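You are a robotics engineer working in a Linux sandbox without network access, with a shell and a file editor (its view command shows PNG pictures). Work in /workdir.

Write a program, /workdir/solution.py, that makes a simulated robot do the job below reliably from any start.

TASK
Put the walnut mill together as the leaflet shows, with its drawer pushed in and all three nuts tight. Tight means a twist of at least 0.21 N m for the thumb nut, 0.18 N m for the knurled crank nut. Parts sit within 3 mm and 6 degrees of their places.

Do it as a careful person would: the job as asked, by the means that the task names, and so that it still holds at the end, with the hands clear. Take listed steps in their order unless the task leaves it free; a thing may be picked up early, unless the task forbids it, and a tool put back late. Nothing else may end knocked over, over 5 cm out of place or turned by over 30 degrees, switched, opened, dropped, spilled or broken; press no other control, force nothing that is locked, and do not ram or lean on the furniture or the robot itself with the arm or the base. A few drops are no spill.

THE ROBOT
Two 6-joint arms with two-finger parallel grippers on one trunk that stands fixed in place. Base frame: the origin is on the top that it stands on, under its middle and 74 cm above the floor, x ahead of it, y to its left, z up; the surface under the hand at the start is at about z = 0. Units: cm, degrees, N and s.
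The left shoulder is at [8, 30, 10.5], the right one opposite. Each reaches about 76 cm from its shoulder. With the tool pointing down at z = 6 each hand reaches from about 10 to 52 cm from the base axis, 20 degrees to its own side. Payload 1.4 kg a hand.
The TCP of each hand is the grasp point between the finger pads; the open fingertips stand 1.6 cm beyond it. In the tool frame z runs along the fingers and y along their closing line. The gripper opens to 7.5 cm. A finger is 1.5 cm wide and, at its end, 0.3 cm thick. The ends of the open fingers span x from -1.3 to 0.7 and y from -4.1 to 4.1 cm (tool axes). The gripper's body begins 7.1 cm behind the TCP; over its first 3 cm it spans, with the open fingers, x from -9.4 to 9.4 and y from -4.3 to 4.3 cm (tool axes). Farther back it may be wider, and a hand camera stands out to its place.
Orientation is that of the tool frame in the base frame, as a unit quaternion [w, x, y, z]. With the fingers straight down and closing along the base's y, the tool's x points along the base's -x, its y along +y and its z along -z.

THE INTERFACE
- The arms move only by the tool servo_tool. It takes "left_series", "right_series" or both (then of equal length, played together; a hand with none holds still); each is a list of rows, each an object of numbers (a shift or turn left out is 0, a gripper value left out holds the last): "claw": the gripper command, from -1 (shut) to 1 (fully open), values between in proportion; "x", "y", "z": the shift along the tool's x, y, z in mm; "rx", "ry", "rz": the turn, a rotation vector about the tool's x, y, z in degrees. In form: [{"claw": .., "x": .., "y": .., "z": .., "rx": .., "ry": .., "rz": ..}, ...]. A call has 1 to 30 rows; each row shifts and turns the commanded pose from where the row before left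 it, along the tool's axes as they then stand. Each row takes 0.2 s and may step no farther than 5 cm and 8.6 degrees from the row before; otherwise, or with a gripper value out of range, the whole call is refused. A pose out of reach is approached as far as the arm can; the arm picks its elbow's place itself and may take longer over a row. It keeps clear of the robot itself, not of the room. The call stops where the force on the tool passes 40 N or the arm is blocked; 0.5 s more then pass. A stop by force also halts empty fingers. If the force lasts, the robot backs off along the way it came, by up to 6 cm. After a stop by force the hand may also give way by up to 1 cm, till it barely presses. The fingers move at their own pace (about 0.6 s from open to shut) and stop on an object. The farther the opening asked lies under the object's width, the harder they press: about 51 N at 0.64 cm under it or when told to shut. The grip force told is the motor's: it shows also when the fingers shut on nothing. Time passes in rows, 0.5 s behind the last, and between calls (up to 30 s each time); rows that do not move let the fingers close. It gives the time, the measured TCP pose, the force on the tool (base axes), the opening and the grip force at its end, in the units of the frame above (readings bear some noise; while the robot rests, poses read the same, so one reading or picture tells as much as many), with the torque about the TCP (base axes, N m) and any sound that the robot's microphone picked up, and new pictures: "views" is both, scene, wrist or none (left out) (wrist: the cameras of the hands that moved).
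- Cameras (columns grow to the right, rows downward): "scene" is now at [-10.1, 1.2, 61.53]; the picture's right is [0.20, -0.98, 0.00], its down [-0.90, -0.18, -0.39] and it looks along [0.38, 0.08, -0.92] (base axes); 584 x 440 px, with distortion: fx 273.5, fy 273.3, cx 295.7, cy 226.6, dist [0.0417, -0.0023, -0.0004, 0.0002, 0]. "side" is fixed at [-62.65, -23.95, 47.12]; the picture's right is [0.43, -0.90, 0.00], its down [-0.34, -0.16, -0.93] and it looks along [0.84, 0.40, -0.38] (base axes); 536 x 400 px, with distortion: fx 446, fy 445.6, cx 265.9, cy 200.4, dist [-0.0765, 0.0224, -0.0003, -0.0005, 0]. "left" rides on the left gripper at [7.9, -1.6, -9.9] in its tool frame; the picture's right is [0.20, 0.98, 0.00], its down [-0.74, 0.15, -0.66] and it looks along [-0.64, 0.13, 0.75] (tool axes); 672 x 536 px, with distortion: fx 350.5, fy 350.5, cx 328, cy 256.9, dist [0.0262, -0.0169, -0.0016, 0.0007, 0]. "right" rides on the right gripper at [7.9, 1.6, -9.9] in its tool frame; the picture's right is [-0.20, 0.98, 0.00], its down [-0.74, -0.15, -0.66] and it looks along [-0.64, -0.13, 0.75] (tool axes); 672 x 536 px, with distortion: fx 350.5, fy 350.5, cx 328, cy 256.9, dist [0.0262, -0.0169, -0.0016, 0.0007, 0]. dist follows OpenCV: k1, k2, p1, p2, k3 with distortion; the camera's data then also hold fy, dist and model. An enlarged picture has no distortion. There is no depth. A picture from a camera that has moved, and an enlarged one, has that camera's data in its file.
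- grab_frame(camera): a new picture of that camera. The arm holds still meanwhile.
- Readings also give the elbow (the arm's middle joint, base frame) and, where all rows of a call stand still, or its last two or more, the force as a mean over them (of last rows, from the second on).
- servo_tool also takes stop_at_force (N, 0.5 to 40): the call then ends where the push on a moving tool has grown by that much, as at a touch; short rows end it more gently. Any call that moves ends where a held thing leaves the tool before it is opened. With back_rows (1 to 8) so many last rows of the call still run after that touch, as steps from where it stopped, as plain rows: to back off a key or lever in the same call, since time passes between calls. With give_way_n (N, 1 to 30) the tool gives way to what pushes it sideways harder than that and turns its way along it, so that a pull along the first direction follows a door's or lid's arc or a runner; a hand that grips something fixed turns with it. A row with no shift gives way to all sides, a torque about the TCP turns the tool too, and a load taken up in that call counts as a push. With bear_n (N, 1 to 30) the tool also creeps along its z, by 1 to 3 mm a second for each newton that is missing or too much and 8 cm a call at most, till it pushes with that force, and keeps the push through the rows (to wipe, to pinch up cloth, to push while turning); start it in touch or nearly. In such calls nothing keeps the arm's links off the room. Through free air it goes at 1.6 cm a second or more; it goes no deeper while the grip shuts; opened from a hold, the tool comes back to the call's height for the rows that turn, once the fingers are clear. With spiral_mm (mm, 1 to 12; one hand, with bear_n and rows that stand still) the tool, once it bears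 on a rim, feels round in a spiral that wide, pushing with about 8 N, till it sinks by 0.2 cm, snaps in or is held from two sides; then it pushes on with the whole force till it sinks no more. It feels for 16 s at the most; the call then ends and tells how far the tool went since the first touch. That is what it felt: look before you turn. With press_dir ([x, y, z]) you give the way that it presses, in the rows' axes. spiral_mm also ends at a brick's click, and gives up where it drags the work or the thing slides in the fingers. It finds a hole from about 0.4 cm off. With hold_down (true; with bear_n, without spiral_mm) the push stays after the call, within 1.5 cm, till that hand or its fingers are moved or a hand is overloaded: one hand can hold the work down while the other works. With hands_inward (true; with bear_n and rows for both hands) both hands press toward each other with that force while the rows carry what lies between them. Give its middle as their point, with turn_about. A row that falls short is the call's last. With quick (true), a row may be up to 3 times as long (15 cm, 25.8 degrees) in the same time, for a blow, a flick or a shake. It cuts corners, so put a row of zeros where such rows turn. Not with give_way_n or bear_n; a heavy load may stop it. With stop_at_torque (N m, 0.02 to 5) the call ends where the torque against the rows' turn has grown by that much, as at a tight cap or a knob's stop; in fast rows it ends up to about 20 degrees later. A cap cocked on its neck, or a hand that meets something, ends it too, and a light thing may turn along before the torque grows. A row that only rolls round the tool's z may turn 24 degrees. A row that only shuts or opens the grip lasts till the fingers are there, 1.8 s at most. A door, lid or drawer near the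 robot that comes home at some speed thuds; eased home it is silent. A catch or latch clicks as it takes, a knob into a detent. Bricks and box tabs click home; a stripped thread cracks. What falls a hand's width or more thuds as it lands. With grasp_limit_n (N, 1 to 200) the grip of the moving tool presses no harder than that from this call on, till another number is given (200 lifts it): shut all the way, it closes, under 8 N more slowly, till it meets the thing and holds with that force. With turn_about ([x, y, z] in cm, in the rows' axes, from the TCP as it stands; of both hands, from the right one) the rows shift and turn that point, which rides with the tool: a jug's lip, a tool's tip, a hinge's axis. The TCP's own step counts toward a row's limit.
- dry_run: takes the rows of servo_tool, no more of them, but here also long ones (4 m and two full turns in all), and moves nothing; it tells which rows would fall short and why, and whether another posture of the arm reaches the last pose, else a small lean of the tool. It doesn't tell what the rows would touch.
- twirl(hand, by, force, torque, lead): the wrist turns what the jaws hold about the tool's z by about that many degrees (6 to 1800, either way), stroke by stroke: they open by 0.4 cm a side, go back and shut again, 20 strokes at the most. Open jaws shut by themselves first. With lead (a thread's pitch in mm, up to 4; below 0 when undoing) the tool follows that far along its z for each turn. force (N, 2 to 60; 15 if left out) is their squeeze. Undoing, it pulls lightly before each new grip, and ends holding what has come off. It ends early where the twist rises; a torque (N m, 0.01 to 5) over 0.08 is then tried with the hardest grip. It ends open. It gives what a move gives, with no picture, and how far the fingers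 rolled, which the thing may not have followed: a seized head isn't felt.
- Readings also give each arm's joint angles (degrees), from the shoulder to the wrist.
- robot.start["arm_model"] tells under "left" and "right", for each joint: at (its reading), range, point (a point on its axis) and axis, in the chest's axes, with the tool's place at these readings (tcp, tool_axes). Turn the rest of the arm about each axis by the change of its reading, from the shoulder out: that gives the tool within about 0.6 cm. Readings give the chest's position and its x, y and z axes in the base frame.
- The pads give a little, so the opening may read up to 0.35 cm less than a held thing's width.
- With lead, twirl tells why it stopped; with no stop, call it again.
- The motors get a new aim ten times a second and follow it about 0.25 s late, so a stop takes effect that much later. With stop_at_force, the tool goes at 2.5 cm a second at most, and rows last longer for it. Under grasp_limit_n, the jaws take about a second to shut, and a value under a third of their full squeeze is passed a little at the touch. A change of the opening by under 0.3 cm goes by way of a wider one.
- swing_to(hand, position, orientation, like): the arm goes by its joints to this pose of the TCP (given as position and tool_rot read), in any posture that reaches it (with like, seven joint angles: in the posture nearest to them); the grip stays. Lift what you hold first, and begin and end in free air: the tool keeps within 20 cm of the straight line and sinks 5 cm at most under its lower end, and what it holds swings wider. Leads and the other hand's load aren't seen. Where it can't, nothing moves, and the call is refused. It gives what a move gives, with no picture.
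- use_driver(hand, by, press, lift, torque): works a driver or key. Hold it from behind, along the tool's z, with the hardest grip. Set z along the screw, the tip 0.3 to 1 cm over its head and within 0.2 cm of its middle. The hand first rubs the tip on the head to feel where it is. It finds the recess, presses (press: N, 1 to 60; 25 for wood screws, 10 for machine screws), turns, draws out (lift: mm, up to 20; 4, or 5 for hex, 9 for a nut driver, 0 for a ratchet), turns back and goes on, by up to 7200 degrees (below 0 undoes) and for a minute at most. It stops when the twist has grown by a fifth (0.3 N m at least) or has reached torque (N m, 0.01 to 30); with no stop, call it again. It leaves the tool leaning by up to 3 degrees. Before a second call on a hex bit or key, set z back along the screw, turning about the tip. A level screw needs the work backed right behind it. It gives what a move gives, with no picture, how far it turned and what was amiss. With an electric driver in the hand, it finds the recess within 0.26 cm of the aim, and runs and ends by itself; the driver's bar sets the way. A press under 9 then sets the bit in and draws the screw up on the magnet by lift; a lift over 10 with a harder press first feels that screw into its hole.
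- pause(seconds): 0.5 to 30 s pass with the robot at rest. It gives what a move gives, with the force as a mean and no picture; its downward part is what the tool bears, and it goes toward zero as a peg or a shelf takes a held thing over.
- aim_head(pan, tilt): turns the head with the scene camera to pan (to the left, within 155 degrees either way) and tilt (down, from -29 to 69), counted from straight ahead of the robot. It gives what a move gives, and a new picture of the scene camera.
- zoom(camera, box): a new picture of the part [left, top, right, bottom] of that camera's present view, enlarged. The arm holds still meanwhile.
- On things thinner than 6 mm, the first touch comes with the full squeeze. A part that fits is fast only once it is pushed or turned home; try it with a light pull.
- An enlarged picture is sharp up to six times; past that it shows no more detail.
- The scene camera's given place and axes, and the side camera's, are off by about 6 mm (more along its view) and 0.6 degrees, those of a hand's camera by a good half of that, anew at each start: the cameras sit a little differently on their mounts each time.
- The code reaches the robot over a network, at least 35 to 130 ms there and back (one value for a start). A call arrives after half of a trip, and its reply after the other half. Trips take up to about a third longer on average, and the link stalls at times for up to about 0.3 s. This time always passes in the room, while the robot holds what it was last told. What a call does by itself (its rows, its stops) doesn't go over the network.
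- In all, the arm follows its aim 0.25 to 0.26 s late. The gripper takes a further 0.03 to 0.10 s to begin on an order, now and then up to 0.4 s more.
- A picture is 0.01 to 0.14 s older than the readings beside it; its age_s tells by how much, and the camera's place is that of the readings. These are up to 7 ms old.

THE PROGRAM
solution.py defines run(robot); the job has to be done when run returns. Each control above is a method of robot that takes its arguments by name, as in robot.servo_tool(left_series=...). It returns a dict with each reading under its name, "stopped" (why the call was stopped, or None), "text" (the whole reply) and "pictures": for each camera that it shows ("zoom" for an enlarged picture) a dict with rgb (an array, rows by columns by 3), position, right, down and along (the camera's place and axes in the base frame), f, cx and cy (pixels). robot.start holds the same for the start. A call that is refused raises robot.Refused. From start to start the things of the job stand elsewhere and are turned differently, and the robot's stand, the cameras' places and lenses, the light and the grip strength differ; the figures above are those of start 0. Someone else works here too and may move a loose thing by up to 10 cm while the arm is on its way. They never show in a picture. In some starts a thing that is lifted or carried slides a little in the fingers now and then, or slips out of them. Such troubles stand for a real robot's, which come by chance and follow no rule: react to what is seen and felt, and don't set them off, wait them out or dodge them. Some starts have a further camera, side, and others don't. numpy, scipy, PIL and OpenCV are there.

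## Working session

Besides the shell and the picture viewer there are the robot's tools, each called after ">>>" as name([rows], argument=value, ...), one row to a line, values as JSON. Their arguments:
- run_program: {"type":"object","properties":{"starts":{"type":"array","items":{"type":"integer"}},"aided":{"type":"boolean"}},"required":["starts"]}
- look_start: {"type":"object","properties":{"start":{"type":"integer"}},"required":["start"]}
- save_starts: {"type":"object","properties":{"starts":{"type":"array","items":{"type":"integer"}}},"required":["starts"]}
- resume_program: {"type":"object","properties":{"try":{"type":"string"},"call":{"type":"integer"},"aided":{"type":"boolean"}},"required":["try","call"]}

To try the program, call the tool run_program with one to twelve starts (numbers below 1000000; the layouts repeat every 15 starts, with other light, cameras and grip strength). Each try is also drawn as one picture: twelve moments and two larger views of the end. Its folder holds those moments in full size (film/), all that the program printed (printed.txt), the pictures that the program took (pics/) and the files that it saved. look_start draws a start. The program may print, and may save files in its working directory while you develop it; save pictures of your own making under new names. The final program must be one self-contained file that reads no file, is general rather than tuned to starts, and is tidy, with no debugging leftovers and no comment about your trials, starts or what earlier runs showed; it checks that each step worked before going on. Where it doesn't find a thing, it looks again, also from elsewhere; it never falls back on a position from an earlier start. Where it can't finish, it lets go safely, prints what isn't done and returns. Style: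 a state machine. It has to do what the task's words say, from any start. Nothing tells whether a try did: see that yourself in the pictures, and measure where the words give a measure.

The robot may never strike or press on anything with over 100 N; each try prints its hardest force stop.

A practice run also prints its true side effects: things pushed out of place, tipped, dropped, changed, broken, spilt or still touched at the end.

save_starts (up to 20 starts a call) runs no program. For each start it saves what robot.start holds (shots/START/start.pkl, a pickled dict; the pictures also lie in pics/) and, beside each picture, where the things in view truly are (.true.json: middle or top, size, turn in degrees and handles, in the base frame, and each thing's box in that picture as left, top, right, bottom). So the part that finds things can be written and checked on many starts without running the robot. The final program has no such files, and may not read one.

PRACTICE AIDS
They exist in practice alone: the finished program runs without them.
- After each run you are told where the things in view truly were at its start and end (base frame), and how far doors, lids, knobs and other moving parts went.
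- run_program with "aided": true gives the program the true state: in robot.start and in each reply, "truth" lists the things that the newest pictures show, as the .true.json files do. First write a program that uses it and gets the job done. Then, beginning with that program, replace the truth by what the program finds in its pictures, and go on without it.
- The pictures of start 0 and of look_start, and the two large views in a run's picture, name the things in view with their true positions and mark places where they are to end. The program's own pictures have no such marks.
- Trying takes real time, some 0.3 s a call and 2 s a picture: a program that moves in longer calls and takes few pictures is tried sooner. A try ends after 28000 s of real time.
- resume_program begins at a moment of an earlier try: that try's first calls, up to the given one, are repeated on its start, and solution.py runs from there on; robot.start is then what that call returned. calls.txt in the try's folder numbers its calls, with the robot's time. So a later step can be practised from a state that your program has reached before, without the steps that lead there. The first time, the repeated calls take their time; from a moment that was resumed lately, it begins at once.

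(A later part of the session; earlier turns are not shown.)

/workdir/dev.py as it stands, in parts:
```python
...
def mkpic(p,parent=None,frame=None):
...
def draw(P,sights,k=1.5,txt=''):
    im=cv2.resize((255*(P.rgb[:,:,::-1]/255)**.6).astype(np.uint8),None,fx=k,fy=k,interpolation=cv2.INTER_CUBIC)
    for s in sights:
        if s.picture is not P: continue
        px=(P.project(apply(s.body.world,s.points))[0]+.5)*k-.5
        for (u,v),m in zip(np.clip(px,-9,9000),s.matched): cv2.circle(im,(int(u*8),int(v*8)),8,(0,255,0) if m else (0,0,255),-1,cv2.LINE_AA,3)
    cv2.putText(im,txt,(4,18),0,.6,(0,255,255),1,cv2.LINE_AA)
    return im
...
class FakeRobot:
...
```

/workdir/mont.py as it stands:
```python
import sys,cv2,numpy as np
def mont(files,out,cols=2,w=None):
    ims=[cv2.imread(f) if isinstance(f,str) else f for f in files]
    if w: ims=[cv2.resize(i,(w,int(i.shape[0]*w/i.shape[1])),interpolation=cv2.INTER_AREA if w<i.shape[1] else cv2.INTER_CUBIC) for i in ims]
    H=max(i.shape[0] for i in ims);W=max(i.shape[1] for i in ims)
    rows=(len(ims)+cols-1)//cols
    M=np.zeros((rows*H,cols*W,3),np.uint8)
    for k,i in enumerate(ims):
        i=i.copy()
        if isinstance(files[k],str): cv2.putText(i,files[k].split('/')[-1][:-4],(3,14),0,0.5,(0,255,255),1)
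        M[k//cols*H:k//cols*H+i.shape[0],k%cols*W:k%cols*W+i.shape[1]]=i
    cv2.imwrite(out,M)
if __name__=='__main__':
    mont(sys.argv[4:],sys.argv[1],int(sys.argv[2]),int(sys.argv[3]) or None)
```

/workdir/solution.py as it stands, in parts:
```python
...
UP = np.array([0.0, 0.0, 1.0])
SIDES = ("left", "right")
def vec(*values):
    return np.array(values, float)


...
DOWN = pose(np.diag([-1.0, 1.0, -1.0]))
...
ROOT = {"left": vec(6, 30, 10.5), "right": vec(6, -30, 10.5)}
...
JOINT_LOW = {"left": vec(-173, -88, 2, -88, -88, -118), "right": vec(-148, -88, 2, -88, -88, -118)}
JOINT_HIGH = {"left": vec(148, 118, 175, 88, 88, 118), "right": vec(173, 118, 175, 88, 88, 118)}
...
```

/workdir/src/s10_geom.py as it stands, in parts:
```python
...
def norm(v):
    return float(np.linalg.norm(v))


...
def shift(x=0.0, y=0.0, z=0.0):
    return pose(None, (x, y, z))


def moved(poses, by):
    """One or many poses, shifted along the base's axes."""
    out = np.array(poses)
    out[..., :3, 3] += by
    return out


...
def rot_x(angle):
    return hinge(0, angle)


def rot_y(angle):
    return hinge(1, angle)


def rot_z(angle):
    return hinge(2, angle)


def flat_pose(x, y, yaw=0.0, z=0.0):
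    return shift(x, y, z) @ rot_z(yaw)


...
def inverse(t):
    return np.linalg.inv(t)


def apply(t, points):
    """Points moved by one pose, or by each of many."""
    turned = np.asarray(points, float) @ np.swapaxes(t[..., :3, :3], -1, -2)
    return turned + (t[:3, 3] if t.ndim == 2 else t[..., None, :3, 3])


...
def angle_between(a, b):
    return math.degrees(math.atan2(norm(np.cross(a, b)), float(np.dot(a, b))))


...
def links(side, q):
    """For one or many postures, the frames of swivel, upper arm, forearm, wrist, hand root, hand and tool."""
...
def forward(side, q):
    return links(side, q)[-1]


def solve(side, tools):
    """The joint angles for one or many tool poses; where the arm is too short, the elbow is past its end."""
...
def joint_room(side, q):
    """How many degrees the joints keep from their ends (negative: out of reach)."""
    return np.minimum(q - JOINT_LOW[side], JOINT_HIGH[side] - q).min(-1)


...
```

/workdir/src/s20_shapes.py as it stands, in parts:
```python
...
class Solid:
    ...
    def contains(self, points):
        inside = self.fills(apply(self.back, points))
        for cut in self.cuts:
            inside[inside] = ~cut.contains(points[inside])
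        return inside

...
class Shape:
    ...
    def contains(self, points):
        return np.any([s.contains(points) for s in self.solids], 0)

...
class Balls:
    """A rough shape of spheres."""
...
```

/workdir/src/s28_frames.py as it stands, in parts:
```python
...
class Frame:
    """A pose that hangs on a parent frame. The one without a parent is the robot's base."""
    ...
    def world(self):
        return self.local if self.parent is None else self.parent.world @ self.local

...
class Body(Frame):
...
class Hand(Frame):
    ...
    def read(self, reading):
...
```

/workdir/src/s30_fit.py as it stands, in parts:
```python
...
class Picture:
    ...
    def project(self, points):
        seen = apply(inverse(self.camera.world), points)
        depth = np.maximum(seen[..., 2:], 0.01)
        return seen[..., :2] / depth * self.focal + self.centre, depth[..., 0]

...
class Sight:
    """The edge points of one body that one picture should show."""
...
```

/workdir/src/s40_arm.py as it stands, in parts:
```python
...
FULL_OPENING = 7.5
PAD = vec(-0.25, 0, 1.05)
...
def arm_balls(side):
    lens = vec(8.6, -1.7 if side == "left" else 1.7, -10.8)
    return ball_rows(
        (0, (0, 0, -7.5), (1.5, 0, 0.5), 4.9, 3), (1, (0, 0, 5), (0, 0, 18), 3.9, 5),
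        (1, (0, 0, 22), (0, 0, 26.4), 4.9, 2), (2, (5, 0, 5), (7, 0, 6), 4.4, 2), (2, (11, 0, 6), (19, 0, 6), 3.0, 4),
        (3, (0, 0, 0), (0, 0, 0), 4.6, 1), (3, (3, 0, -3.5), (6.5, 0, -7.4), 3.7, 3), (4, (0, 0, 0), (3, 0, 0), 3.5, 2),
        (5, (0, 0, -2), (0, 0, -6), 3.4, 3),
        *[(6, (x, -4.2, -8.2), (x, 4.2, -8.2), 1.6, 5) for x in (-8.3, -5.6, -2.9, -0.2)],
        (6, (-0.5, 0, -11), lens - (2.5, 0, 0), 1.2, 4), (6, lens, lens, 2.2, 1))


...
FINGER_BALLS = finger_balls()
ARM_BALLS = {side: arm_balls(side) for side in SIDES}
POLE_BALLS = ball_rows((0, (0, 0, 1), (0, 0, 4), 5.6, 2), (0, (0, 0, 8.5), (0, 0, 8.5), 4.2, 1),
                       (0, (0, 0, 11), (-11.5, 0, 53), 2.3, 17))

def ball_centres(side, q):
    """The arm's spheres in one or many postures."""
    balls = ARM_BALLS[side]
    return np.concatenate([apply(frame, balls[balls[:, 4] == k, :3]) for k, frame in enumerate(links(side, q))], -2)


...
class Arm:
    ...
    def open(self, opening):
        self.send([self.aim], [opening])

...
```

View /tmp/a.png

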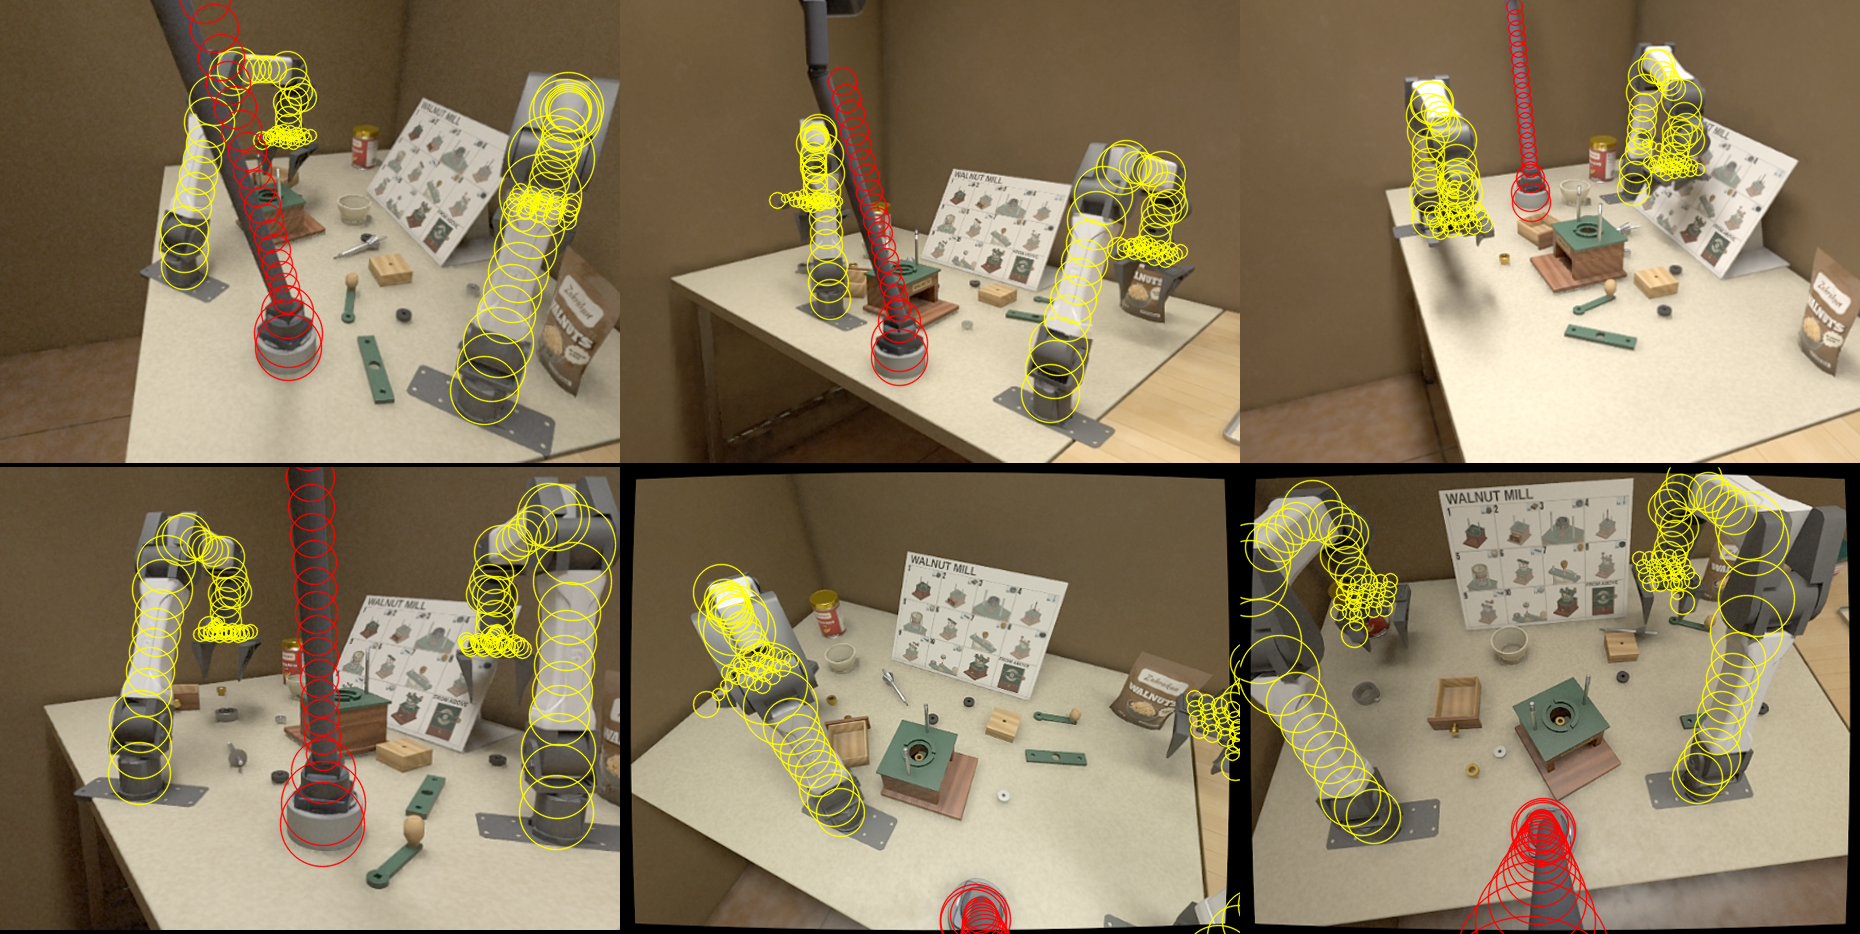

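```bash
cd /workdir && python3 - <<'EOF'
p='src/s40_arm.py'; s=open(p).read()
s=s.replace("(1, (0, 0, 22), (0, 0, 26.4), 4.9, 2), (2, (5, 0, 5), (7, 0, 6), 4.4, 2), (2, (11, 0, 6), (19, 0, 6), 3.0, 4),","(1, (0, 0, 22), (0, 0, 26.4), 5.2, 2), (2, (0.5, 0, 5), (5, 0, 5.5), 5.4, 2), (2, (10, 0, 6), (19, 0, 6), 3.3, 4),").replace("(-11.5, 0, 53), 2.3, 17","(-17, 0, 53), 2.3, 17")
open(p,'w').write(s)
EOF
cat > src/s45_kinds.py <<'EOF'


# ----------------------------------------------------------------------------
# How each part can lie and be held.
# ----------------------------------------------------------------------------

ROUND = np.arange(0, 360, 10)
LEANS = np.arange(-180, 180, 5)


class Kind:
    """A kind of part.

    turns: the turns about its axis that make no difference to a hand.
    pinches: where the pads may hold it: (pose with y along the closing line, width, how poor a hold it is).
    tips: how it can lie on the table, as turns from upright; the usual way comes first.
    """

    def __init__(self, name, shape, turns, pinches, tips):
        self.name, self.shape, self.pinches = name, shape, pinches
        self.turns = rot_z(np.array(turns, float))
        self.rests = [moved(tip, -UP * apply(tip, shape.corners)[:, 2].min()) for tip in tips]

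    @cached_property
    def grasps(self):
        """The tool's poses on the part, with their widths and costs."""
        found = []
        for pinch, width, cost in self.pinches:
            tools = pinch @ rot_y(-LEANS) @ DOWN @ shift(*-PAD)
            fingers = FINGER_BALLS[:, :3] + np.outer(FINGER_BALLS[:, 4], (0, width / 2 + 0.3, 0))
            palm = ARM_BALLS["left"][ARM_BALLS["left"][:, 4] == 6]
            room = self.shape.distance(apply(tools, palm[:, :3]).reshape(-1, 3)).reshape(len(tools), -1) - palm[:, 3]
            clear = ~self.shape.contains(apply(tools, fingers)).any(1) & (room.min(1) > 0.8)
            found += [(tool, width, cost) for tool in tools[clear]]
        return [np.array(column) for column in zip(*found)]


def both_ways(*pinches):
    return [(at @ rot_z(angle), width, cost) for at, width, cost in pinches for angle in (0, 180)]


def across(width, *heights):
    """Pinches across a round part; the first height is the best."""
    return [(shift(z=z), width, 0.3 * k) for k, z in enumerate(heights)]


UPRIGHT, UPSIDE_DOWN, ON_EDGE = np.eye(4), rot_y(180), rot_y(90)
KNOB = shift(0, -6.2, 2.4)
KNOB_PINCHES = [(KNOB @ rot_y(angle) @ rot_z(90), 1.8, 0.0) for angle in range(0, 360, 15)]
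KINDS = {kind.name: kind for kind in (
    Kind("base", BASE, [0], [], [UPRIGHT]),
    Kind("drawer", DRAWER, [0],
         both_ways(*[(shift(x, -4.03, 3.3), 1.15, 0.1 * abs(x)) for x in (-1.5, 0, 1.5)],
                   *[(flat_pose(x, -0.8, 90, 2.8), 0.35, 0.4) for x in (-4.22, 4.22)], (KNOB @ rot_z(90), 1.8, 1.5)),
         [UPRIGHT, UPSIDE_DOWN @ rot_x(3), ON_EDGE @ rot_z(-4.4), rot_y(-90) @ rot_z(4.4), rot_x(-90)]),
    Kind("burr ring", RING, [0, 180],
         [(flat_pose(0, 0, angle, z), 5.2, cost) for angle in range(0, 180, 10) for z, cost in ((1.8, 0), (1.0, 1))],
         [UPRIGHT, UPSIDE_DOWN, ON_EDGE]),
    Kind("spindle", SPINDLE, ROUND, across(1.2, 9.0, 10.2, 11.4, 7.8), [rot_y(96.5)]),
    Kind("hopper", HOPPER, ROUND, [(shift(0, y, 4.95), 0.3, 0.0) for y in (-4.15, 4.15)] + [(shift(z=0.5), 6.6, 2.0)],
         [UPRIGHT, UPSIDE_DOWN, rot_y(76.6)]),
    Kind("bridge", BRIDGE, [0, 180], [(shift(x, 0, 0.95), 3.0, 0.15 * abs(x)) for x in (-2.5, 0, 2.5)],
         [UPRIGHT, rot_x(90)]),
    Kind("bushing", BUSHING, ROUND, across(2.6, 1.98, 1.2), [UPRIGHT, UPSIDE_DOWN, ON_EDGE]),
    Kind("thumb nut", THUMB_NUT, ROUND, across(2.96, 1.05, 0.4), [UPRIGHT, UPSIDE_DOWN, ON_EDGE]),
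    Kind("crank", CRANK, [0],
         both_ways((shift(0, 0, 0.92), 2.6, 0.0), (shift(2.8, 0, 0.9), 1.64, 0.2),
                   *[(flat_pose(8.25, 0, angle, 3.0), 2.52, 1.5) for angle in range(0, 180, 20)]),
         [UPRIGHT, rot_y(158.5), rot_x(90), rot_x(-90)]),
    Kind("crank nut", CRANK_NUT, ROUND, across(2.54, 1.05, 0.4), [UPRIGHT, UPSIDE_DOWN, ON_EDGE]))}
DRAWER_BY_KNOB = Kind("drawer", DRAWER, [0], KNOB_PINCHES, [UPRIGHT])


class Part(Body):
    def __init__(self, kind, base):
        super().__init__(kind.shape, base)
        self.kind = kind
        self.found = False
EOF
cat > src/s50_plan.py <<'EOF'


# ----------------------------------------------------------------------------
# Planning: clearances, ways through the air, and which hand holds a part how.
# ----------------------------------------------------------------------------

GRID_LOW, GRID_CELLS = vec(-30, -85, 0), (131, 171, 50)
STAND_OFF = 6.0
SPARE_OPENINGS = (2.6, 1.4)
RELAY_COST = 5.0


def strain(side, q):
    """How poor postures are; infinite where they are out of reach."""
    room = joint_room(side, q)
    cost = 2 * np.maximum(1 - room / 20, 0) ** 2 + (q[..., 4] / 70) ** 4 + 0.3 * (q[..., 5] / 100) ** 2
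    folded = np.linalg.norm(links(side, q)[4][..., :2, 3] - ROOT[side][:2], axis=-1) < 7
    return np.where((room > 5) & ~folded, cost + np.maximum(-q[..., 1] / 25 - 1, 0) ** 2, np.inf)


def way_out(tools):
    """The direction in which open fingers leave what they held: between backward and upward."""
    y, z = tools[..., :3, 1], tools[..., :3, 2]
    way = 0.9 * (UP - y * y[..., 2:]) - z
    return way / np.linalg.norm(way, axis=-1, keepdims=True)


def off_segment(points, a, b):
    a, ray = a[..., None, :], (b - a)[..., None, :]
    share = np.clip(((points - a) * ray).sum(-1, keepdims=True) / (ray ** 2).sum(-1, keepdims=True), 0, 1)
    return np.linalg.norm(points - a - share * ray, axis=-1)


class Room:
    """All that an arm must keep clear of."""

    def __init__(self, arms, parts):
        self.arms, self.parts = arms, parts
        self.rest = {side: vec(0, -35, 100, 55, 0, 0) for side in SIDES}
        self.set_clutter(np.zeros(GRID_CELLS[:2]))

    def set_clutter(self, heights):
        grid = np.moveaxis(np.indices(GRID_CELLS, np.float32), 0, -1) + GRID_LOW.astype(np.float32)
        solid = grid[..., 2] < heights[..., None]
        for ball in POLE_BALLS:
            near = tuple(slice(max(int(c) - 7, 0), int(c) + 8) for c in ball[:3] - GRID_LOW)
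            solid[near] |= np.linalg.norm(grid[near] - ball[:3], axis=-1) < ball[3]
        self.heights, self.clutter = heights, ndimage.distance_transform_edt(~solid).astype(np.float32) - 0.3

    def distance(self, points, ignore=()):
        """From the clutter and the parts that no hand holds."""
        near = ndimage.map_coordinates(self.clutter, (points - GRID_LOW).T, order=1, mode="nearest")
        for part in self.parts:
            if part.found and part not in ignore and not isinstance(part.parent, Hand):
                close = np.flatnonzero(cdist(points, [part.middle])[:, 0] < part.shape.radius + 7)
                near[close] = np.minimum(near[close], part.distance(points[close]))
        return near

    def other_arm(self, arm, resting):
        other = self.arms[SIDES[1 - SIDES.index(arm.side)]]
        q = self.rest[other.side] if resting else other.posture
        fingers = apply(forward(other.side, q), [(-2.5, 0, -4.5), (-0.7, 0, -0.3)])
        return Balls(np.vstack([ball_centres(other.side, q), fingers]),
                     np.r_[ARM_BALLS[other.side][:, 3] + 1.5, 3.8 + other.width / 2, 1.6 + other.width / 2])

    def clearance(self, arm, q, opening, ignore=(), load=None, other=None):
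        """For many postures, the room left to the fingertips, the rest of the fingers, the arm, and the load."""
        frames = links(arm.side, q)
        tools = frames[-1]
        spread = np.multiply.outer(np.broadcast_to(opening, len(q)) / 2, FINGER_BALLS[:, 4])
        fingers = apply(tools, FINGER_BALLS[:, :3]) + spread[..., None] * tools[:, None, :3, 1]
        balls = ARM_BALLS[arm.side][5:]
        load = np.zeros((0, 3)) if load is None else load
        points = np.concatenate([fingers, ball_centres(arm.side, q)[:, 5:], apply(tools, load)], 1)
        radii = np.r_[FINGER_BALLS[:, 3], balls[:, 3] + 0.5, np.zeros(len(load))]
        group = np.r_[FINGER_BALLS[:, 2] < 0, np.full(len(balls), 2), np.full(len(load), 3)]
        flat = points.reshape(-1, 3)
        other = other or self.other_arm(arm, resting=True)
        near = np.minimum(self.distance(flat, ignore), other.distance(flat)).reshape(len(q), -1)
        shoulder, elbow = frames[1][:, :3, 3], frames[2][:, :3, 3]
        own = np.minimum(off_segment(points, shoulder * (1, 1, 0), shoulder) - 6.5, off_segment(points, shoulder, elbow) - 4.5)
        own[:, len(FINGER_BALLS) + np.flatnonzero(balls[:, 4] < 4)] = np.inf
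        near = np.minimum(np.minimum(near, own), points[..., 2]) - radii
        return np.stack([near[:, group == k].min(1, initial=9.0) for k in range(4)], 1)

    def cost(self, arm, stages, cost=0.0, ignore=(), other=None):
        """How poor each of many sequences is; a stage is (tool poses, openings, room wanted)."""
        count = len(stages[0][0])
        cost = cost + np.zeros(count)
        postures, worst = np.zeros((len(stages), count, 6)), np.zeros((2, count))
        alive = np.flatnonzero(np.isfinite(cost))
        for q, (tools, _, _) in zip(postures, stages):
            q[alive] = solve(arm.side, tools[alive])
            alive = alive[joint_room(arm.side, q[alive]) > 5]
        for q in postures:
            worst[0, alive] = np.maximum(worst[0, alive], strain(arm.side, q[alive]))
        for q, (_, opening, wanted) in zip(postures, stages):
            alive = alive[np.isfinite(worst[:, alive]).all(0)]
            for some in np.array_split(alive, 1 + len(alive) // 200) if len(alive) else ():
                room = self.clearance(arm, q[some], np.broadcast_to(opening, count)[some], ignore, other=other) - wanted
                crowding = np.exp(-np.maximum(room[:, :3], 0) / (0.3, 0.5, 1.2)) @ (1.0, 2.0, 2.5)
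                worst[1, some] = np.maximum(worst[1, some], np.where(room.min(1) > 0, crowding, np.inf))
        total = np.full(count, np.inf)
        total[alive] = (cost + worst.sum(0))[alive]
        return total

    def route(self, arm, goal):
        """Postures from where the arm is to a goal posture, as clear as can be had; None if there are none."""
        load = apply(arm.held.local, arm.held.shape.skin) if arm.held else None
        other, start = self.other_arm(arm, resting=False), arm.posture
        weights = vec(0.6, 0.6, 0.5, 0.3, 0.25, 0.12)

        def room_at(q):
            return self.clearance(arm, q, arm.width, load=load, other=other).min(1)

        def leg_cost(a, b):
            length = norm((b - a) * weights)
            room = room_at(np.linspace(a, b, 3 + int(length / 1.2)))
            return length * (1 + 25 * np.mean(np.maximum(1 - room / 3.5, 0) ** 2)) + 1e-6 if room.min() > least else np.inf

        least = min(0.8, room_at(np.array([start, goal])).min() - 0.15)
        for count in (40, 120, 300):
            via = start + (goal - start) * np.clip(RANDOM.uniform(-0.3, 1.3, (count, 1)), 0, 1)
            via[:, 1:4] += (vec(-15, 85, 60) - via[:, 1:4]) * RANDOM.uniform(0, 1, (count, 1))
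            via += RANDOM.normal(size=via.shape) * math.sqrt(count)
            via = np.clip(via, JOINT_LOW[arm.side] + 7, JOINT_HIGH[arm.side] - 7)
            via = via[(room_at(via) > 1.5) & (strain(arm.side, via) < 3)]
            nodes = np.vstack([start, goal, via])
            costs = cdist(nodes * weights, nodes * weights) + 1e-6
            known = np.zeros(costs.shape, bool)
            for _ in range(4 * count):
                lengths, next_node = dijkstra(np.where(known, costs, 2.0 * costs) + 2, indices=1, return_predecessors=True)
                if not np.isfinite(lengths[0]):
                    break
                path = [0]
                while path[-1] != 1:
                    path.append(next_node[path[-1]])
                new = [(a, b) for a, b in zip(path, path[1:]) if not known[a, b]]
                if not new:
                    return nodes[path]
                for a, b in new:
                    costs[a, b] = costs[b, a] = leg_cost(nodes[a], nodes[b])
                    known[a, b] = known[b, a] = True
        return None


class Holds:
    """For each grasp of a kind, the best way for one arm to have it on a part that is at one of some poses.

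    The part must be free to travel from there by the given offsets, and the open hand to come and go.
    """

    def __init__(self, room, arm, kind, poses, offsets, wanted=True, ignore=()):
        tools, widths, _ = kind.grasps
        places = np.array([place @ twin for place in poses for twin in kind.turns])
        at = (places[:, None] @ tools).reshape(-1, 4, 4)
        width, way = np.tile(widths, len(places)), way_out(at)
        allowed = np.where(np.tile(np.broadcast_to(wanted, len(tools)), len(places)), 0.0, np.inf)
        carried = room.cost(arm, [(moved(at, offset), width, 0.0) for offset in offsets], allowed, ignore)
        costs = []
        for k, spare in enumerate(SPARE_OPENINGS):
            opening = np.minimum(width + spare, FULL_OPENING)
            stages = [(moved(at, back * way), opening, 0.2 * back) for back in (0, 1.5, 3.5, STAND_OFF)]
            costs.append(room.cost(arm, stages, 0.5 * carried + 0.5 * k, ignore))
        costs = np.reshape(costs, (-1, len(tools)))
        best = costs.argmin(0)
        self.cost, self.place = costs.min(0), places[best % len(places)]
        self.tool = self.place @ tools
        self.width = widths
        self.opening = np.minimum(widths + np.take(SPARE_OPENINGS, best // len(places)), FULL_OPENING)


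class Carry:
    """One arm takes a part and brings it to its seat, or to a spot on the table where it can be taken better."""

    def __init__(self, arm, part, pick, drop, grasp, cost, final):
        self.arm, self.part, self.cost, self.final = arm, part, cost, final
        self.grip = inverse(part.world) @ pick.tool[grasp]
        self.width, self.opening = pick.width[grasp], pick.opening[grasp]
        self.goal, self.release = drop.tool[grasp] @ inverse(self.grip), drop.opening[grasp]


LIFT = [UP * 2.0, UP * 5.0]


def free_spots(room, part, keep_clear=()):
    """Poses of a part on the open table between the arms, the roomiest first."""
    xy = np.array([(x, y, 0.5) for x in range(14, 50, 2) for y in range(-30, 31, 2)], float)
    space = room.distance(xy, [part])
    for other in room.parts:
        if other.found and other is not part:
            space = np.minimum(space, cdist(xy[:, :2], apply(other.world, other.shape.skin)[:, :2]).min(1))
    if len(keep_clear):
        space = np.minimum(space, cdist(xy[:, :2], keep_clear[:, :2]).min(1) - 3)
    reach = np.max([np.linalg.norm(xy[:, :2] - ROOT[side][:2], axis=1) for side in SIDES], 0)
    merit = np.minimum(space - part.shape.radius, 6) - 0.2 * np.maximum(reach - 42, 0) - 0.02 * abs(xy[:, 0] - 26)
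    merit[space < 0.6 * part.shape.radius + 1.5] = -np.inf
    spots = []
    while len(spots) < 6 and np.isfinite(merit.max()):
        spots.append(xy[merit.argmax()])
        merit[np.linalg.norm(xy - spots[-1], axis=1) < 9] = -np.inf
    return spots


def lying_poses(room, part, spot, rests):
    """The ways in which a part fits on a spot."""
    poses = []
    for rest in rests:
        period = 360 // len(part.kind.turns) if abs(rest[2, 2]) > 0.99 else 360
        for yaw in range(0, period, 30):
            place = rot_z(yaw) @ rest
            place = moved(place, (spot - apply(place, part.shape.middle)) * (1, 1, 0))
            if room.distance(apply(place, part.shape.skin), [part]).min() > 1.5:
                poses.append(place)
    return poses


def plan_carry(room, part, seats, offsets, kind=None, lift=LIFT, keep_clear=(), ignore=()):
    """The first carry of the best plan that brings a part to one of the seats, or just away if there are none."""
    kind, ignore = kind or part.kind, [part, *ignore]
    arms, poorness = list(room.arms.values()), kind.grasps[2]
    picks = [Holds(room, arm, kind, [part.world], lift, ignore=ignore) for arm in arms]
    to_take = np.array([holds.cost for holds in picks]) + poorness
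    if not np.isfinite(to_take.min()):
        return None
    to_seat = np.full(to_take.shape, np.inf)
    plans = []

    def consider(drops, onward, final):
        total = to_take + [holds.cost for holds in drops] + onward
        k, grasp = np.unravel_index(total.argmin(), total.shape)
        if np.isfinite(total[k, grasp]):
            plans.append(Carry(arms[k], part, picks[k], drops[k], grasp, total[k, grasp], final))

    if len(seats):
        drops = [Holds(room, arm, kind, seats, offsets, ignore=ignore) for arm in arms]
        to_seat = np.array([holds.cost for holds in drops])
        consider(drops, to_seat + poorness, True)
        to_seat = 2 * to_seat + poorness
        if not np.isfinite(to_seat.min()):
            return None
    floor = to_take.min() + (RELAY_COST + (to_seat + poorness).min() if len(seats) else 0)
    usual = angle_between(part.world[2, :3], kind.rests[0][2, :3]) < 30 or len(kind.rests) == 1
    stops = []
    for spot in free_spots(room, part, keep_clear):
        if plans and min(plan.cost for plan in plans) < floor + 3:
            break
        stops += [[Holds(room, arm, kind, [place], LIFT, ignore=ignore) for arm in arms]
                  for place in lying_poses(room, part, spot, kind.rests[:1] if usual else kind.rests)]
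        ease = np.array([[holds.cost for holds in stop] for stop in stops]).reshape(-1, *to_take.shape)
        in_hand, onward = to_seat, np.zeros(len(stops))
        for _ in range(3 if len(seats) else 0):
            onward = RELAY_COST + (ease + poorness + in_hand).min((1, 2))
            in_hand = np.minimum(to_seat, (ease + onward[:, None, None]).min(0, initial=np.inf))
        for stop, rest_cost in zip(stops, onward):
            consider(stop, rest_cost, False)
    return min(plans, key=lambda plan: plan.cost, default=None)
EOF
cat > truth.py <<'EOF'
TN={'walnut mill base':'base','nut drawer':'drawer','burr ring':'burr ring','burr spindle':'spindle','mill hopper':'hopper','bridge bar':'bridge','brass bushing':'bushing','mill crank':'crank','thumb nut':'thumb nut','knurled crank nut':'crank nut'}
def truth_pose(t):
    k=TN[t['name']]; T=flat_pose(*t['centre'][:2],t['yaw'])
    if k=='base': return T@shift(y=2.55)
    if k=='crank': return T@shift(-4.1)
    if k=='spindle': return shift(*t['centre'])@rot_z(t['yaw']+SPY)@rot_y(t['tilt'])@shift(z=-7.45)
    return T
SPY=0
def truth_heights(T):
    H=np.zeros(GRID_CELLS[:2]); G=np.stack([*np.indices(GRID_CELLS[:2]),np.zeros(GRID_CELLS[:2])],-1)+GRID_LOW
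    for t in T:
        if t['name'] in TN: continue
        L=apply(inverse(flat_pose(*t['centre'][:2],t['yaw'])),G); s=np.array(t['size'])/2
        m=(abs(L[...,0])<s[0]+.5)&(abs(L[...,1])<s[1]+.5); h=np.full(m.shape,t['centre'][2]+s[2]+.5)
        if t['name']=='leaflet': h=np.minimum(h,(L[...,1]+s[1]+1.5)*2.5)
        H=np.maximum(H,m*h)
    return H
EOF
cat >> dev.py <<'EOF'
exec(open('/workdir/truth.py').read())
def truth_of(n):
    n%=15; T=[]
    def add(L):
        for t in L:
            if not any(t['name']==u['name'] and norm(np.subtract(t['centre'],u['centre']))<1 for u in T): T.append(t)
    for f in glob.glob(f'/workdir/runs/00[39]_start{n}/log.pkl'):
        for _,_,r,_ in pickle.load(open(f,'rb')): add(r.get('truth') or [])
    for g in glob.glob(f'/workdir/shots/{n}/pics/*.true.json'):
        j=json.load(open(g)); add(j if isinstance(j,list) else j.get('things',j))
    return T
EOF
cat > /tmp/t.py <<'EOF'
exec(open('/workdir/dev.py').read())
ims=[]
for n in (0,1,2,4,5,6,10,14):
    T=truth_of(n); t=[t for t in T if 'spindle'==t['name'][-7:]][0]
    if n in(0,4): print(t, [u for u in T if u['name'] not in TN][:4] if n==0 else '')
    S=pickle.load(open(f'runs/009_start{n}/shots.pkl','rb')); W=Frame()
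    Ps=[mkpic(s[3],W) for s in S if s[0]=='tile']; P=min(Ps,key=lambda P:abs(P.project(t['centre'])[0]/P.size-.5).max())
    B=Body(SPINDLE,W,truth_pose(t)); im=draw(P,[Sight(P,B,[])],1); u,v=np.clip(P.project(t['centre'])[0].astype(int),150,P.size-150); ims.append(im[v-150:v+150,u-150:u+150])
mont(ims,'/tmp/a.png',4)
EOF
python3 /tmp/t.py
```

```text
{'name': 'burr spindle', 'centre': [-7.0, -9.9, 1.2], 'size': [3.3, 3.3, 14.9], 'yaw': 51.0, 'tilt': 96, 'foot_top_z': [-1.8, 4.2]} [{'name': 'bag of walnuts', 'centre': [17.0, -42.4, 9.5], 'size': [13.5, 5.2, 19.0], 'yaw': -147.0, 'tilt': 0, 'foot_top_z': [0.0, 19.0]}, {'name': 'spindle block', 'centre': [26.5, -9.5, 1.5], 'size': [7.0, 7.0, 3.0], 'yaw': -135.0, 'tilt': 0, 'foot_top_z': [0.0, 3.0]}, {'name': 'leaflet', 'centre': [59.3, -2.9, 13.3], 'size': [42.0, 19.3, 26.5], 'yaw': -138.0, 'tilt': 0, 'foot_top_z': [0.0, 26.5]}, {'name': 'cinnamon tin', 'centre': [82.7, 23.3, 6.4], 'size': [8.6, 8.6, 12.8], 'yaw': -124.0, 'tilt': 0, 'foot_top_z': [0.0, 12.8]}]
{'name': 'burr spindle', 'centre': [9.9, -13.2, 1.8], 'size': [3.3, 3.3, 14.9], 'yaw': 126.0, 'tilt': 87, 'foot_top_z': [-0.1, 3.8]} 
```

View /tmp/a.png

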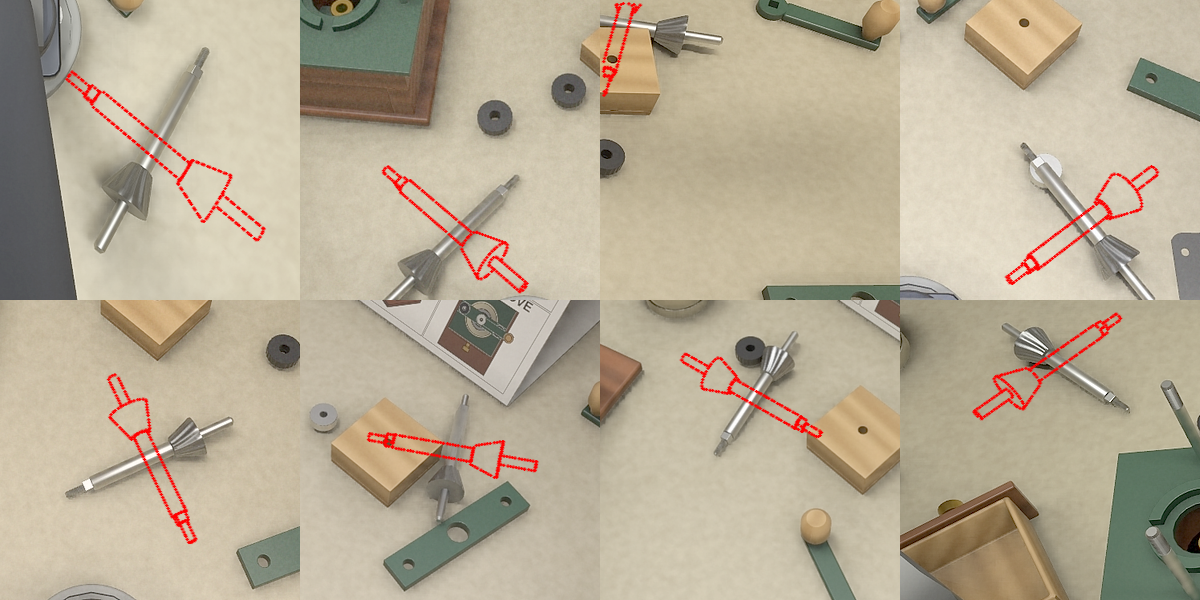

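```bash
cd /workdir && sed -i 's/^SPY=0/SPY=-90/; s/^TN={/TN={"spindle block":"block",/' truth.py && echo 'BLOCK = Shape(box(3.5, 3.5, (0, 3), cuts=[rod(0.48, 0, 3)], colour="pale wood"))' >> src/s25_parts.py && sed -i 's/    Kind("base", BASE, \[0\], \[\], \[UPRIGHT\]),/&\n    Kind("block", BLOCK, [0, 90, 180, 270], [], [UPRIGHT]),/' src/s45_kinds.py && cat > keep/feas.py <<'EOF'
exec(open('/workdir/dev.py').read())
print({k.name:len(k.grasps[0]) for k in KINDS.values() if k.pinches},len(DRAWER_BY_KNOB.grasps[0]))
for n in map(int,sys.argv[1:]):
    R=FakeRobot(pickle.load(open(f'shots/{n}/start.pkl','rb'))); W=Frame(); T=truth_of(n)
    arms={s:Arm(R,s,W) for s in SIDES}; parts=[]
    for t in T:
        if t['name'] in TN: p=Part(KINDS[TN[t['name']]],W).put(W,truth_pose(t)); p.found=True; parts.append(p)
    room=Room(arms,parts); room.set_clutter(truth_heights(T)); room.rest={'left':vec(30,-35,100,55,0,0),'right':vec(-30,-35,100,55,0,0)}
    get=lambda k:[p for p in parts if p.kind.name==k]; B=get('base')[0].world; front=-B[:3,1]
    steps=[('drawer',[shift(0,-8.4,1.5)],[UP*.2,front*4.9+UP*.3,front*5.5+UP*3],None),('drawer',[shift(0,-2.2,1.5)],[front*0,front*3],DRAWER_BY_KNOB),
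     ('burr ring',[shift(z=9.6)],[UP*0,UP*3],None),('spindle',[shift(z=6.4)],[UP*0,UP*3,UP*7],None),('hopper',[shift(z=10.4)],[UP*0,UP*3,UP*7,UP*12],None),
     ('bridge',[shift(z=15.8)],[UP*0,UP*3,UP*6.7],None),('bushing',[shift(z=15.8)],[UP*0,UP*3,UP*6.7],None),
     ('thumb nut',[shift(5.4,0,16.8)],[UP*0,UP*3.5],None),('thumb nut',[shift(-5.4,0,16.8)],[UP*0,UP*3.5],None),('crank',[flat_pose(0,0,a,19) for a in (20,110,200,290)],[UP*0,UP*3.5],None),('crank nut',[shift(z=19.8)],[UP*0,UP*3],None)]
    out=[];t0=time.time()
    for k,seats,offs,kind in steps:
        c=[p for p in get(k) if p.parent is W or kind]
        if not c: out.append(k[:7]+':?'); continue
        p=c[0]; o=k[:7]+':'
        for it in range(3):
            c=plan_carry(room,p,[B@s for s in seats],offs,kind,*([[UP*0]] if kind else []))
            if c is None:
                o+='NONE(%s)'%('seat' if any(np.isfinite(Holds(room,a,kind or p.kind,[p.world],LIFT,ignore=[p]).cost.min()) for a in arms.values()) else 'pick'); p.put(get('base')[0],B@seats[0]); break
            tool=c.goal@c.grip; o+=f"{c.arm.side[0].upper()}{c.cost:.0f}"+(f"@{angle_between(tool[:3,2],-UP):.0f}" if c.final else '>')
            p.put(get('base')[0] if c.final else W,c.goal)
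            if c.final: break
        out.append(o)
    print(n,f'{time.time()-t0:.0f}s',' '.join(out),flush=True)
EOF
export OMP_NUM_THREADS=1 OPENBLAS_NUM_THREADS=1; (python3 keep/feas.py 0 1 2 3 4 5 6 > /tmp/f1 2>&1 &  python3 keep/feas.py 7 8 9 10 11 12 13 14 > /tmp/f2 2>&1; wait); cat /tmp/f1 /tmp/f2
```

```text
{'drawer': 294, 'burr ring': 2111, 'spindle': 220, 'hopper': 76, 'bridge': 186, 'bushing': 144, 'thumb nut': 144, 'crank': 1244, 'crank nut': 144} 800
0 101s drawer:L4@5 drawer:R8@45 burr ri:L15>R9@20 spindle:R13>R5@65 hopper:L2@50 bridge:R10>R3@35 bushing:L10@25 thumb n:R2@35 thumb n:R6@35 crank:R4@40 crank n:L2@35
1 56s drawer:L3@10 drawer:L15>L10@18 burr ri:L12>L7@15 spindle:R5@70 hopper:L3@45 bridge:L12>R4@40 bushing:R3@40 thumb n:L6@35 thumb n:R3@35 crank:L11>L4@40 crank n:R2@40
2 16s drawer:R6@30 drawer:R7@40 burr ri:L6@15 spindle:NONE(pick) hopper:R2@50 bridge:R9>L2@30 bushing:L3@30 thumb n:R2@35 thumb n:R3@30 crank:R3@40 crank n:L3@35
3 17s drawer:L8>L2@15 drawer:L3@38 burr ri:L6@15 spindle:L7@70 hopper:L2@50 bridge:L5@25 bushing:L2@35 thumb n:L2@40 thumb n:R2@35 crank:R4@40 crank n:L2@35
4 26s drawer:L13>L8@30 drawer:R14>R7@33 burr ri:L9@15 spindle:R3@80 hopper:L5@50 bridge:L13>R4@40 bushing:R3@45 thumb n:R2@35 thumb n:R6@45 crank:R4@40 crank n:R4@40
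5 49s drawer:L2@15 drawer:L1@29 burr ri:L12>L6@15 spindle:R2@85 hopper:L2@45 bridge:NONE(pick) bushing:L2@35 thumb n:L3@35 thumb n:L4@25 crank:L5@40 crank n:L2@35
6 108s drawer:L4@0 drawer:R5@47 burr ri:L15>L9@15 spindle:L14>R5@85 hopper:L3@55 bridge:NONE(seat) bushing:L3@35 thumb n:R2@40 thumb n:L3@35 crank:L6@50 crank n:L4@35
{'drawer': 294, 'burr ring': 2111, 'spindle': 220, 'hopper': 76, 'bridge': 186, 'bushing': 144, 'thumb nut': 144, 'crank': 1244, 'crank nut': 144} 800
7 15s drawer:L2@15 drawer:L2@29 burr ri:L8@20 spindle:L7@90 hopper:L3@50 bridge:R10>L3@30 bushing:L2@35 thumb n:L1@30 thumb n:L4@35 crank:L2@40 crank n:R3@40
8 76s drawer:L8@5 drawer:L11@42 burr ri:L6@15 spindle:L11>R5@70 hopper:L3@45 bridge:R3@35 bushing:L3@35 thumb n:R3@40 thumb n:R5@35 crank:L4@40 crank n:R2@40
9 73s drawer:L16>R10@45 drawer:R11>R4@25 burr ri:NONE(seat) spindle:L5@55 hopper:L2@50 bridge:L10>R3@35 bushing:L3@35 thumb n:L4@40 thumb n:R2@35 crank:L4@40 crank n:R2@40
10 35s drawer:L10>L4@5 drawer:NONE(seat) burr ri:L13>L7@15 spindle:L5@60 hopper:L3@45 bridge:NONE(seat) bushing:L3@40 thumb n:L4@35 thumb n:L2@35 crank:L2@35 crank n:L3@35
11 73s drawer:R10@10 drawer:R8@40 burr ri:L9@20 spindle:R10@75 hopper:L2@50 bridge:R8@30 bushing:L2@35 thumb n:L3@35 thumb n:L1@35 crank:R4@40 crank n:L3@40
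12 47s drawer:L5@0 drawer:NONE(pick) burr ri:L17>R11@20 spindle:R9@95 hopper:L2@50 bridge:R19>R8@35 bushing:L3@35 thumb n:R2@35 thumb n:L4@40 crank:L2@35 crank n:L3@35
13 68s drawer:R3@10 drawer:R2@35 burr ri:R15>R9@40 spindle:L4@80 hopper:R2@55 bridge:R5@40 bushing:R2@35 thumb n:NONE(pick) thumb n:NONE(pick) crank:NONE(pick) crank n:L6@45
14 30s drawer:L2@5 drawer:R2@45 burr ri:L7@15 spindle:L8>R2@85 hopper:L7>R2@50 bridge:NONE(seat) bushing:L5@35 thumb n:L5@35 thumb n:R2@40 crank:R3@45 crank n:R5@45
```

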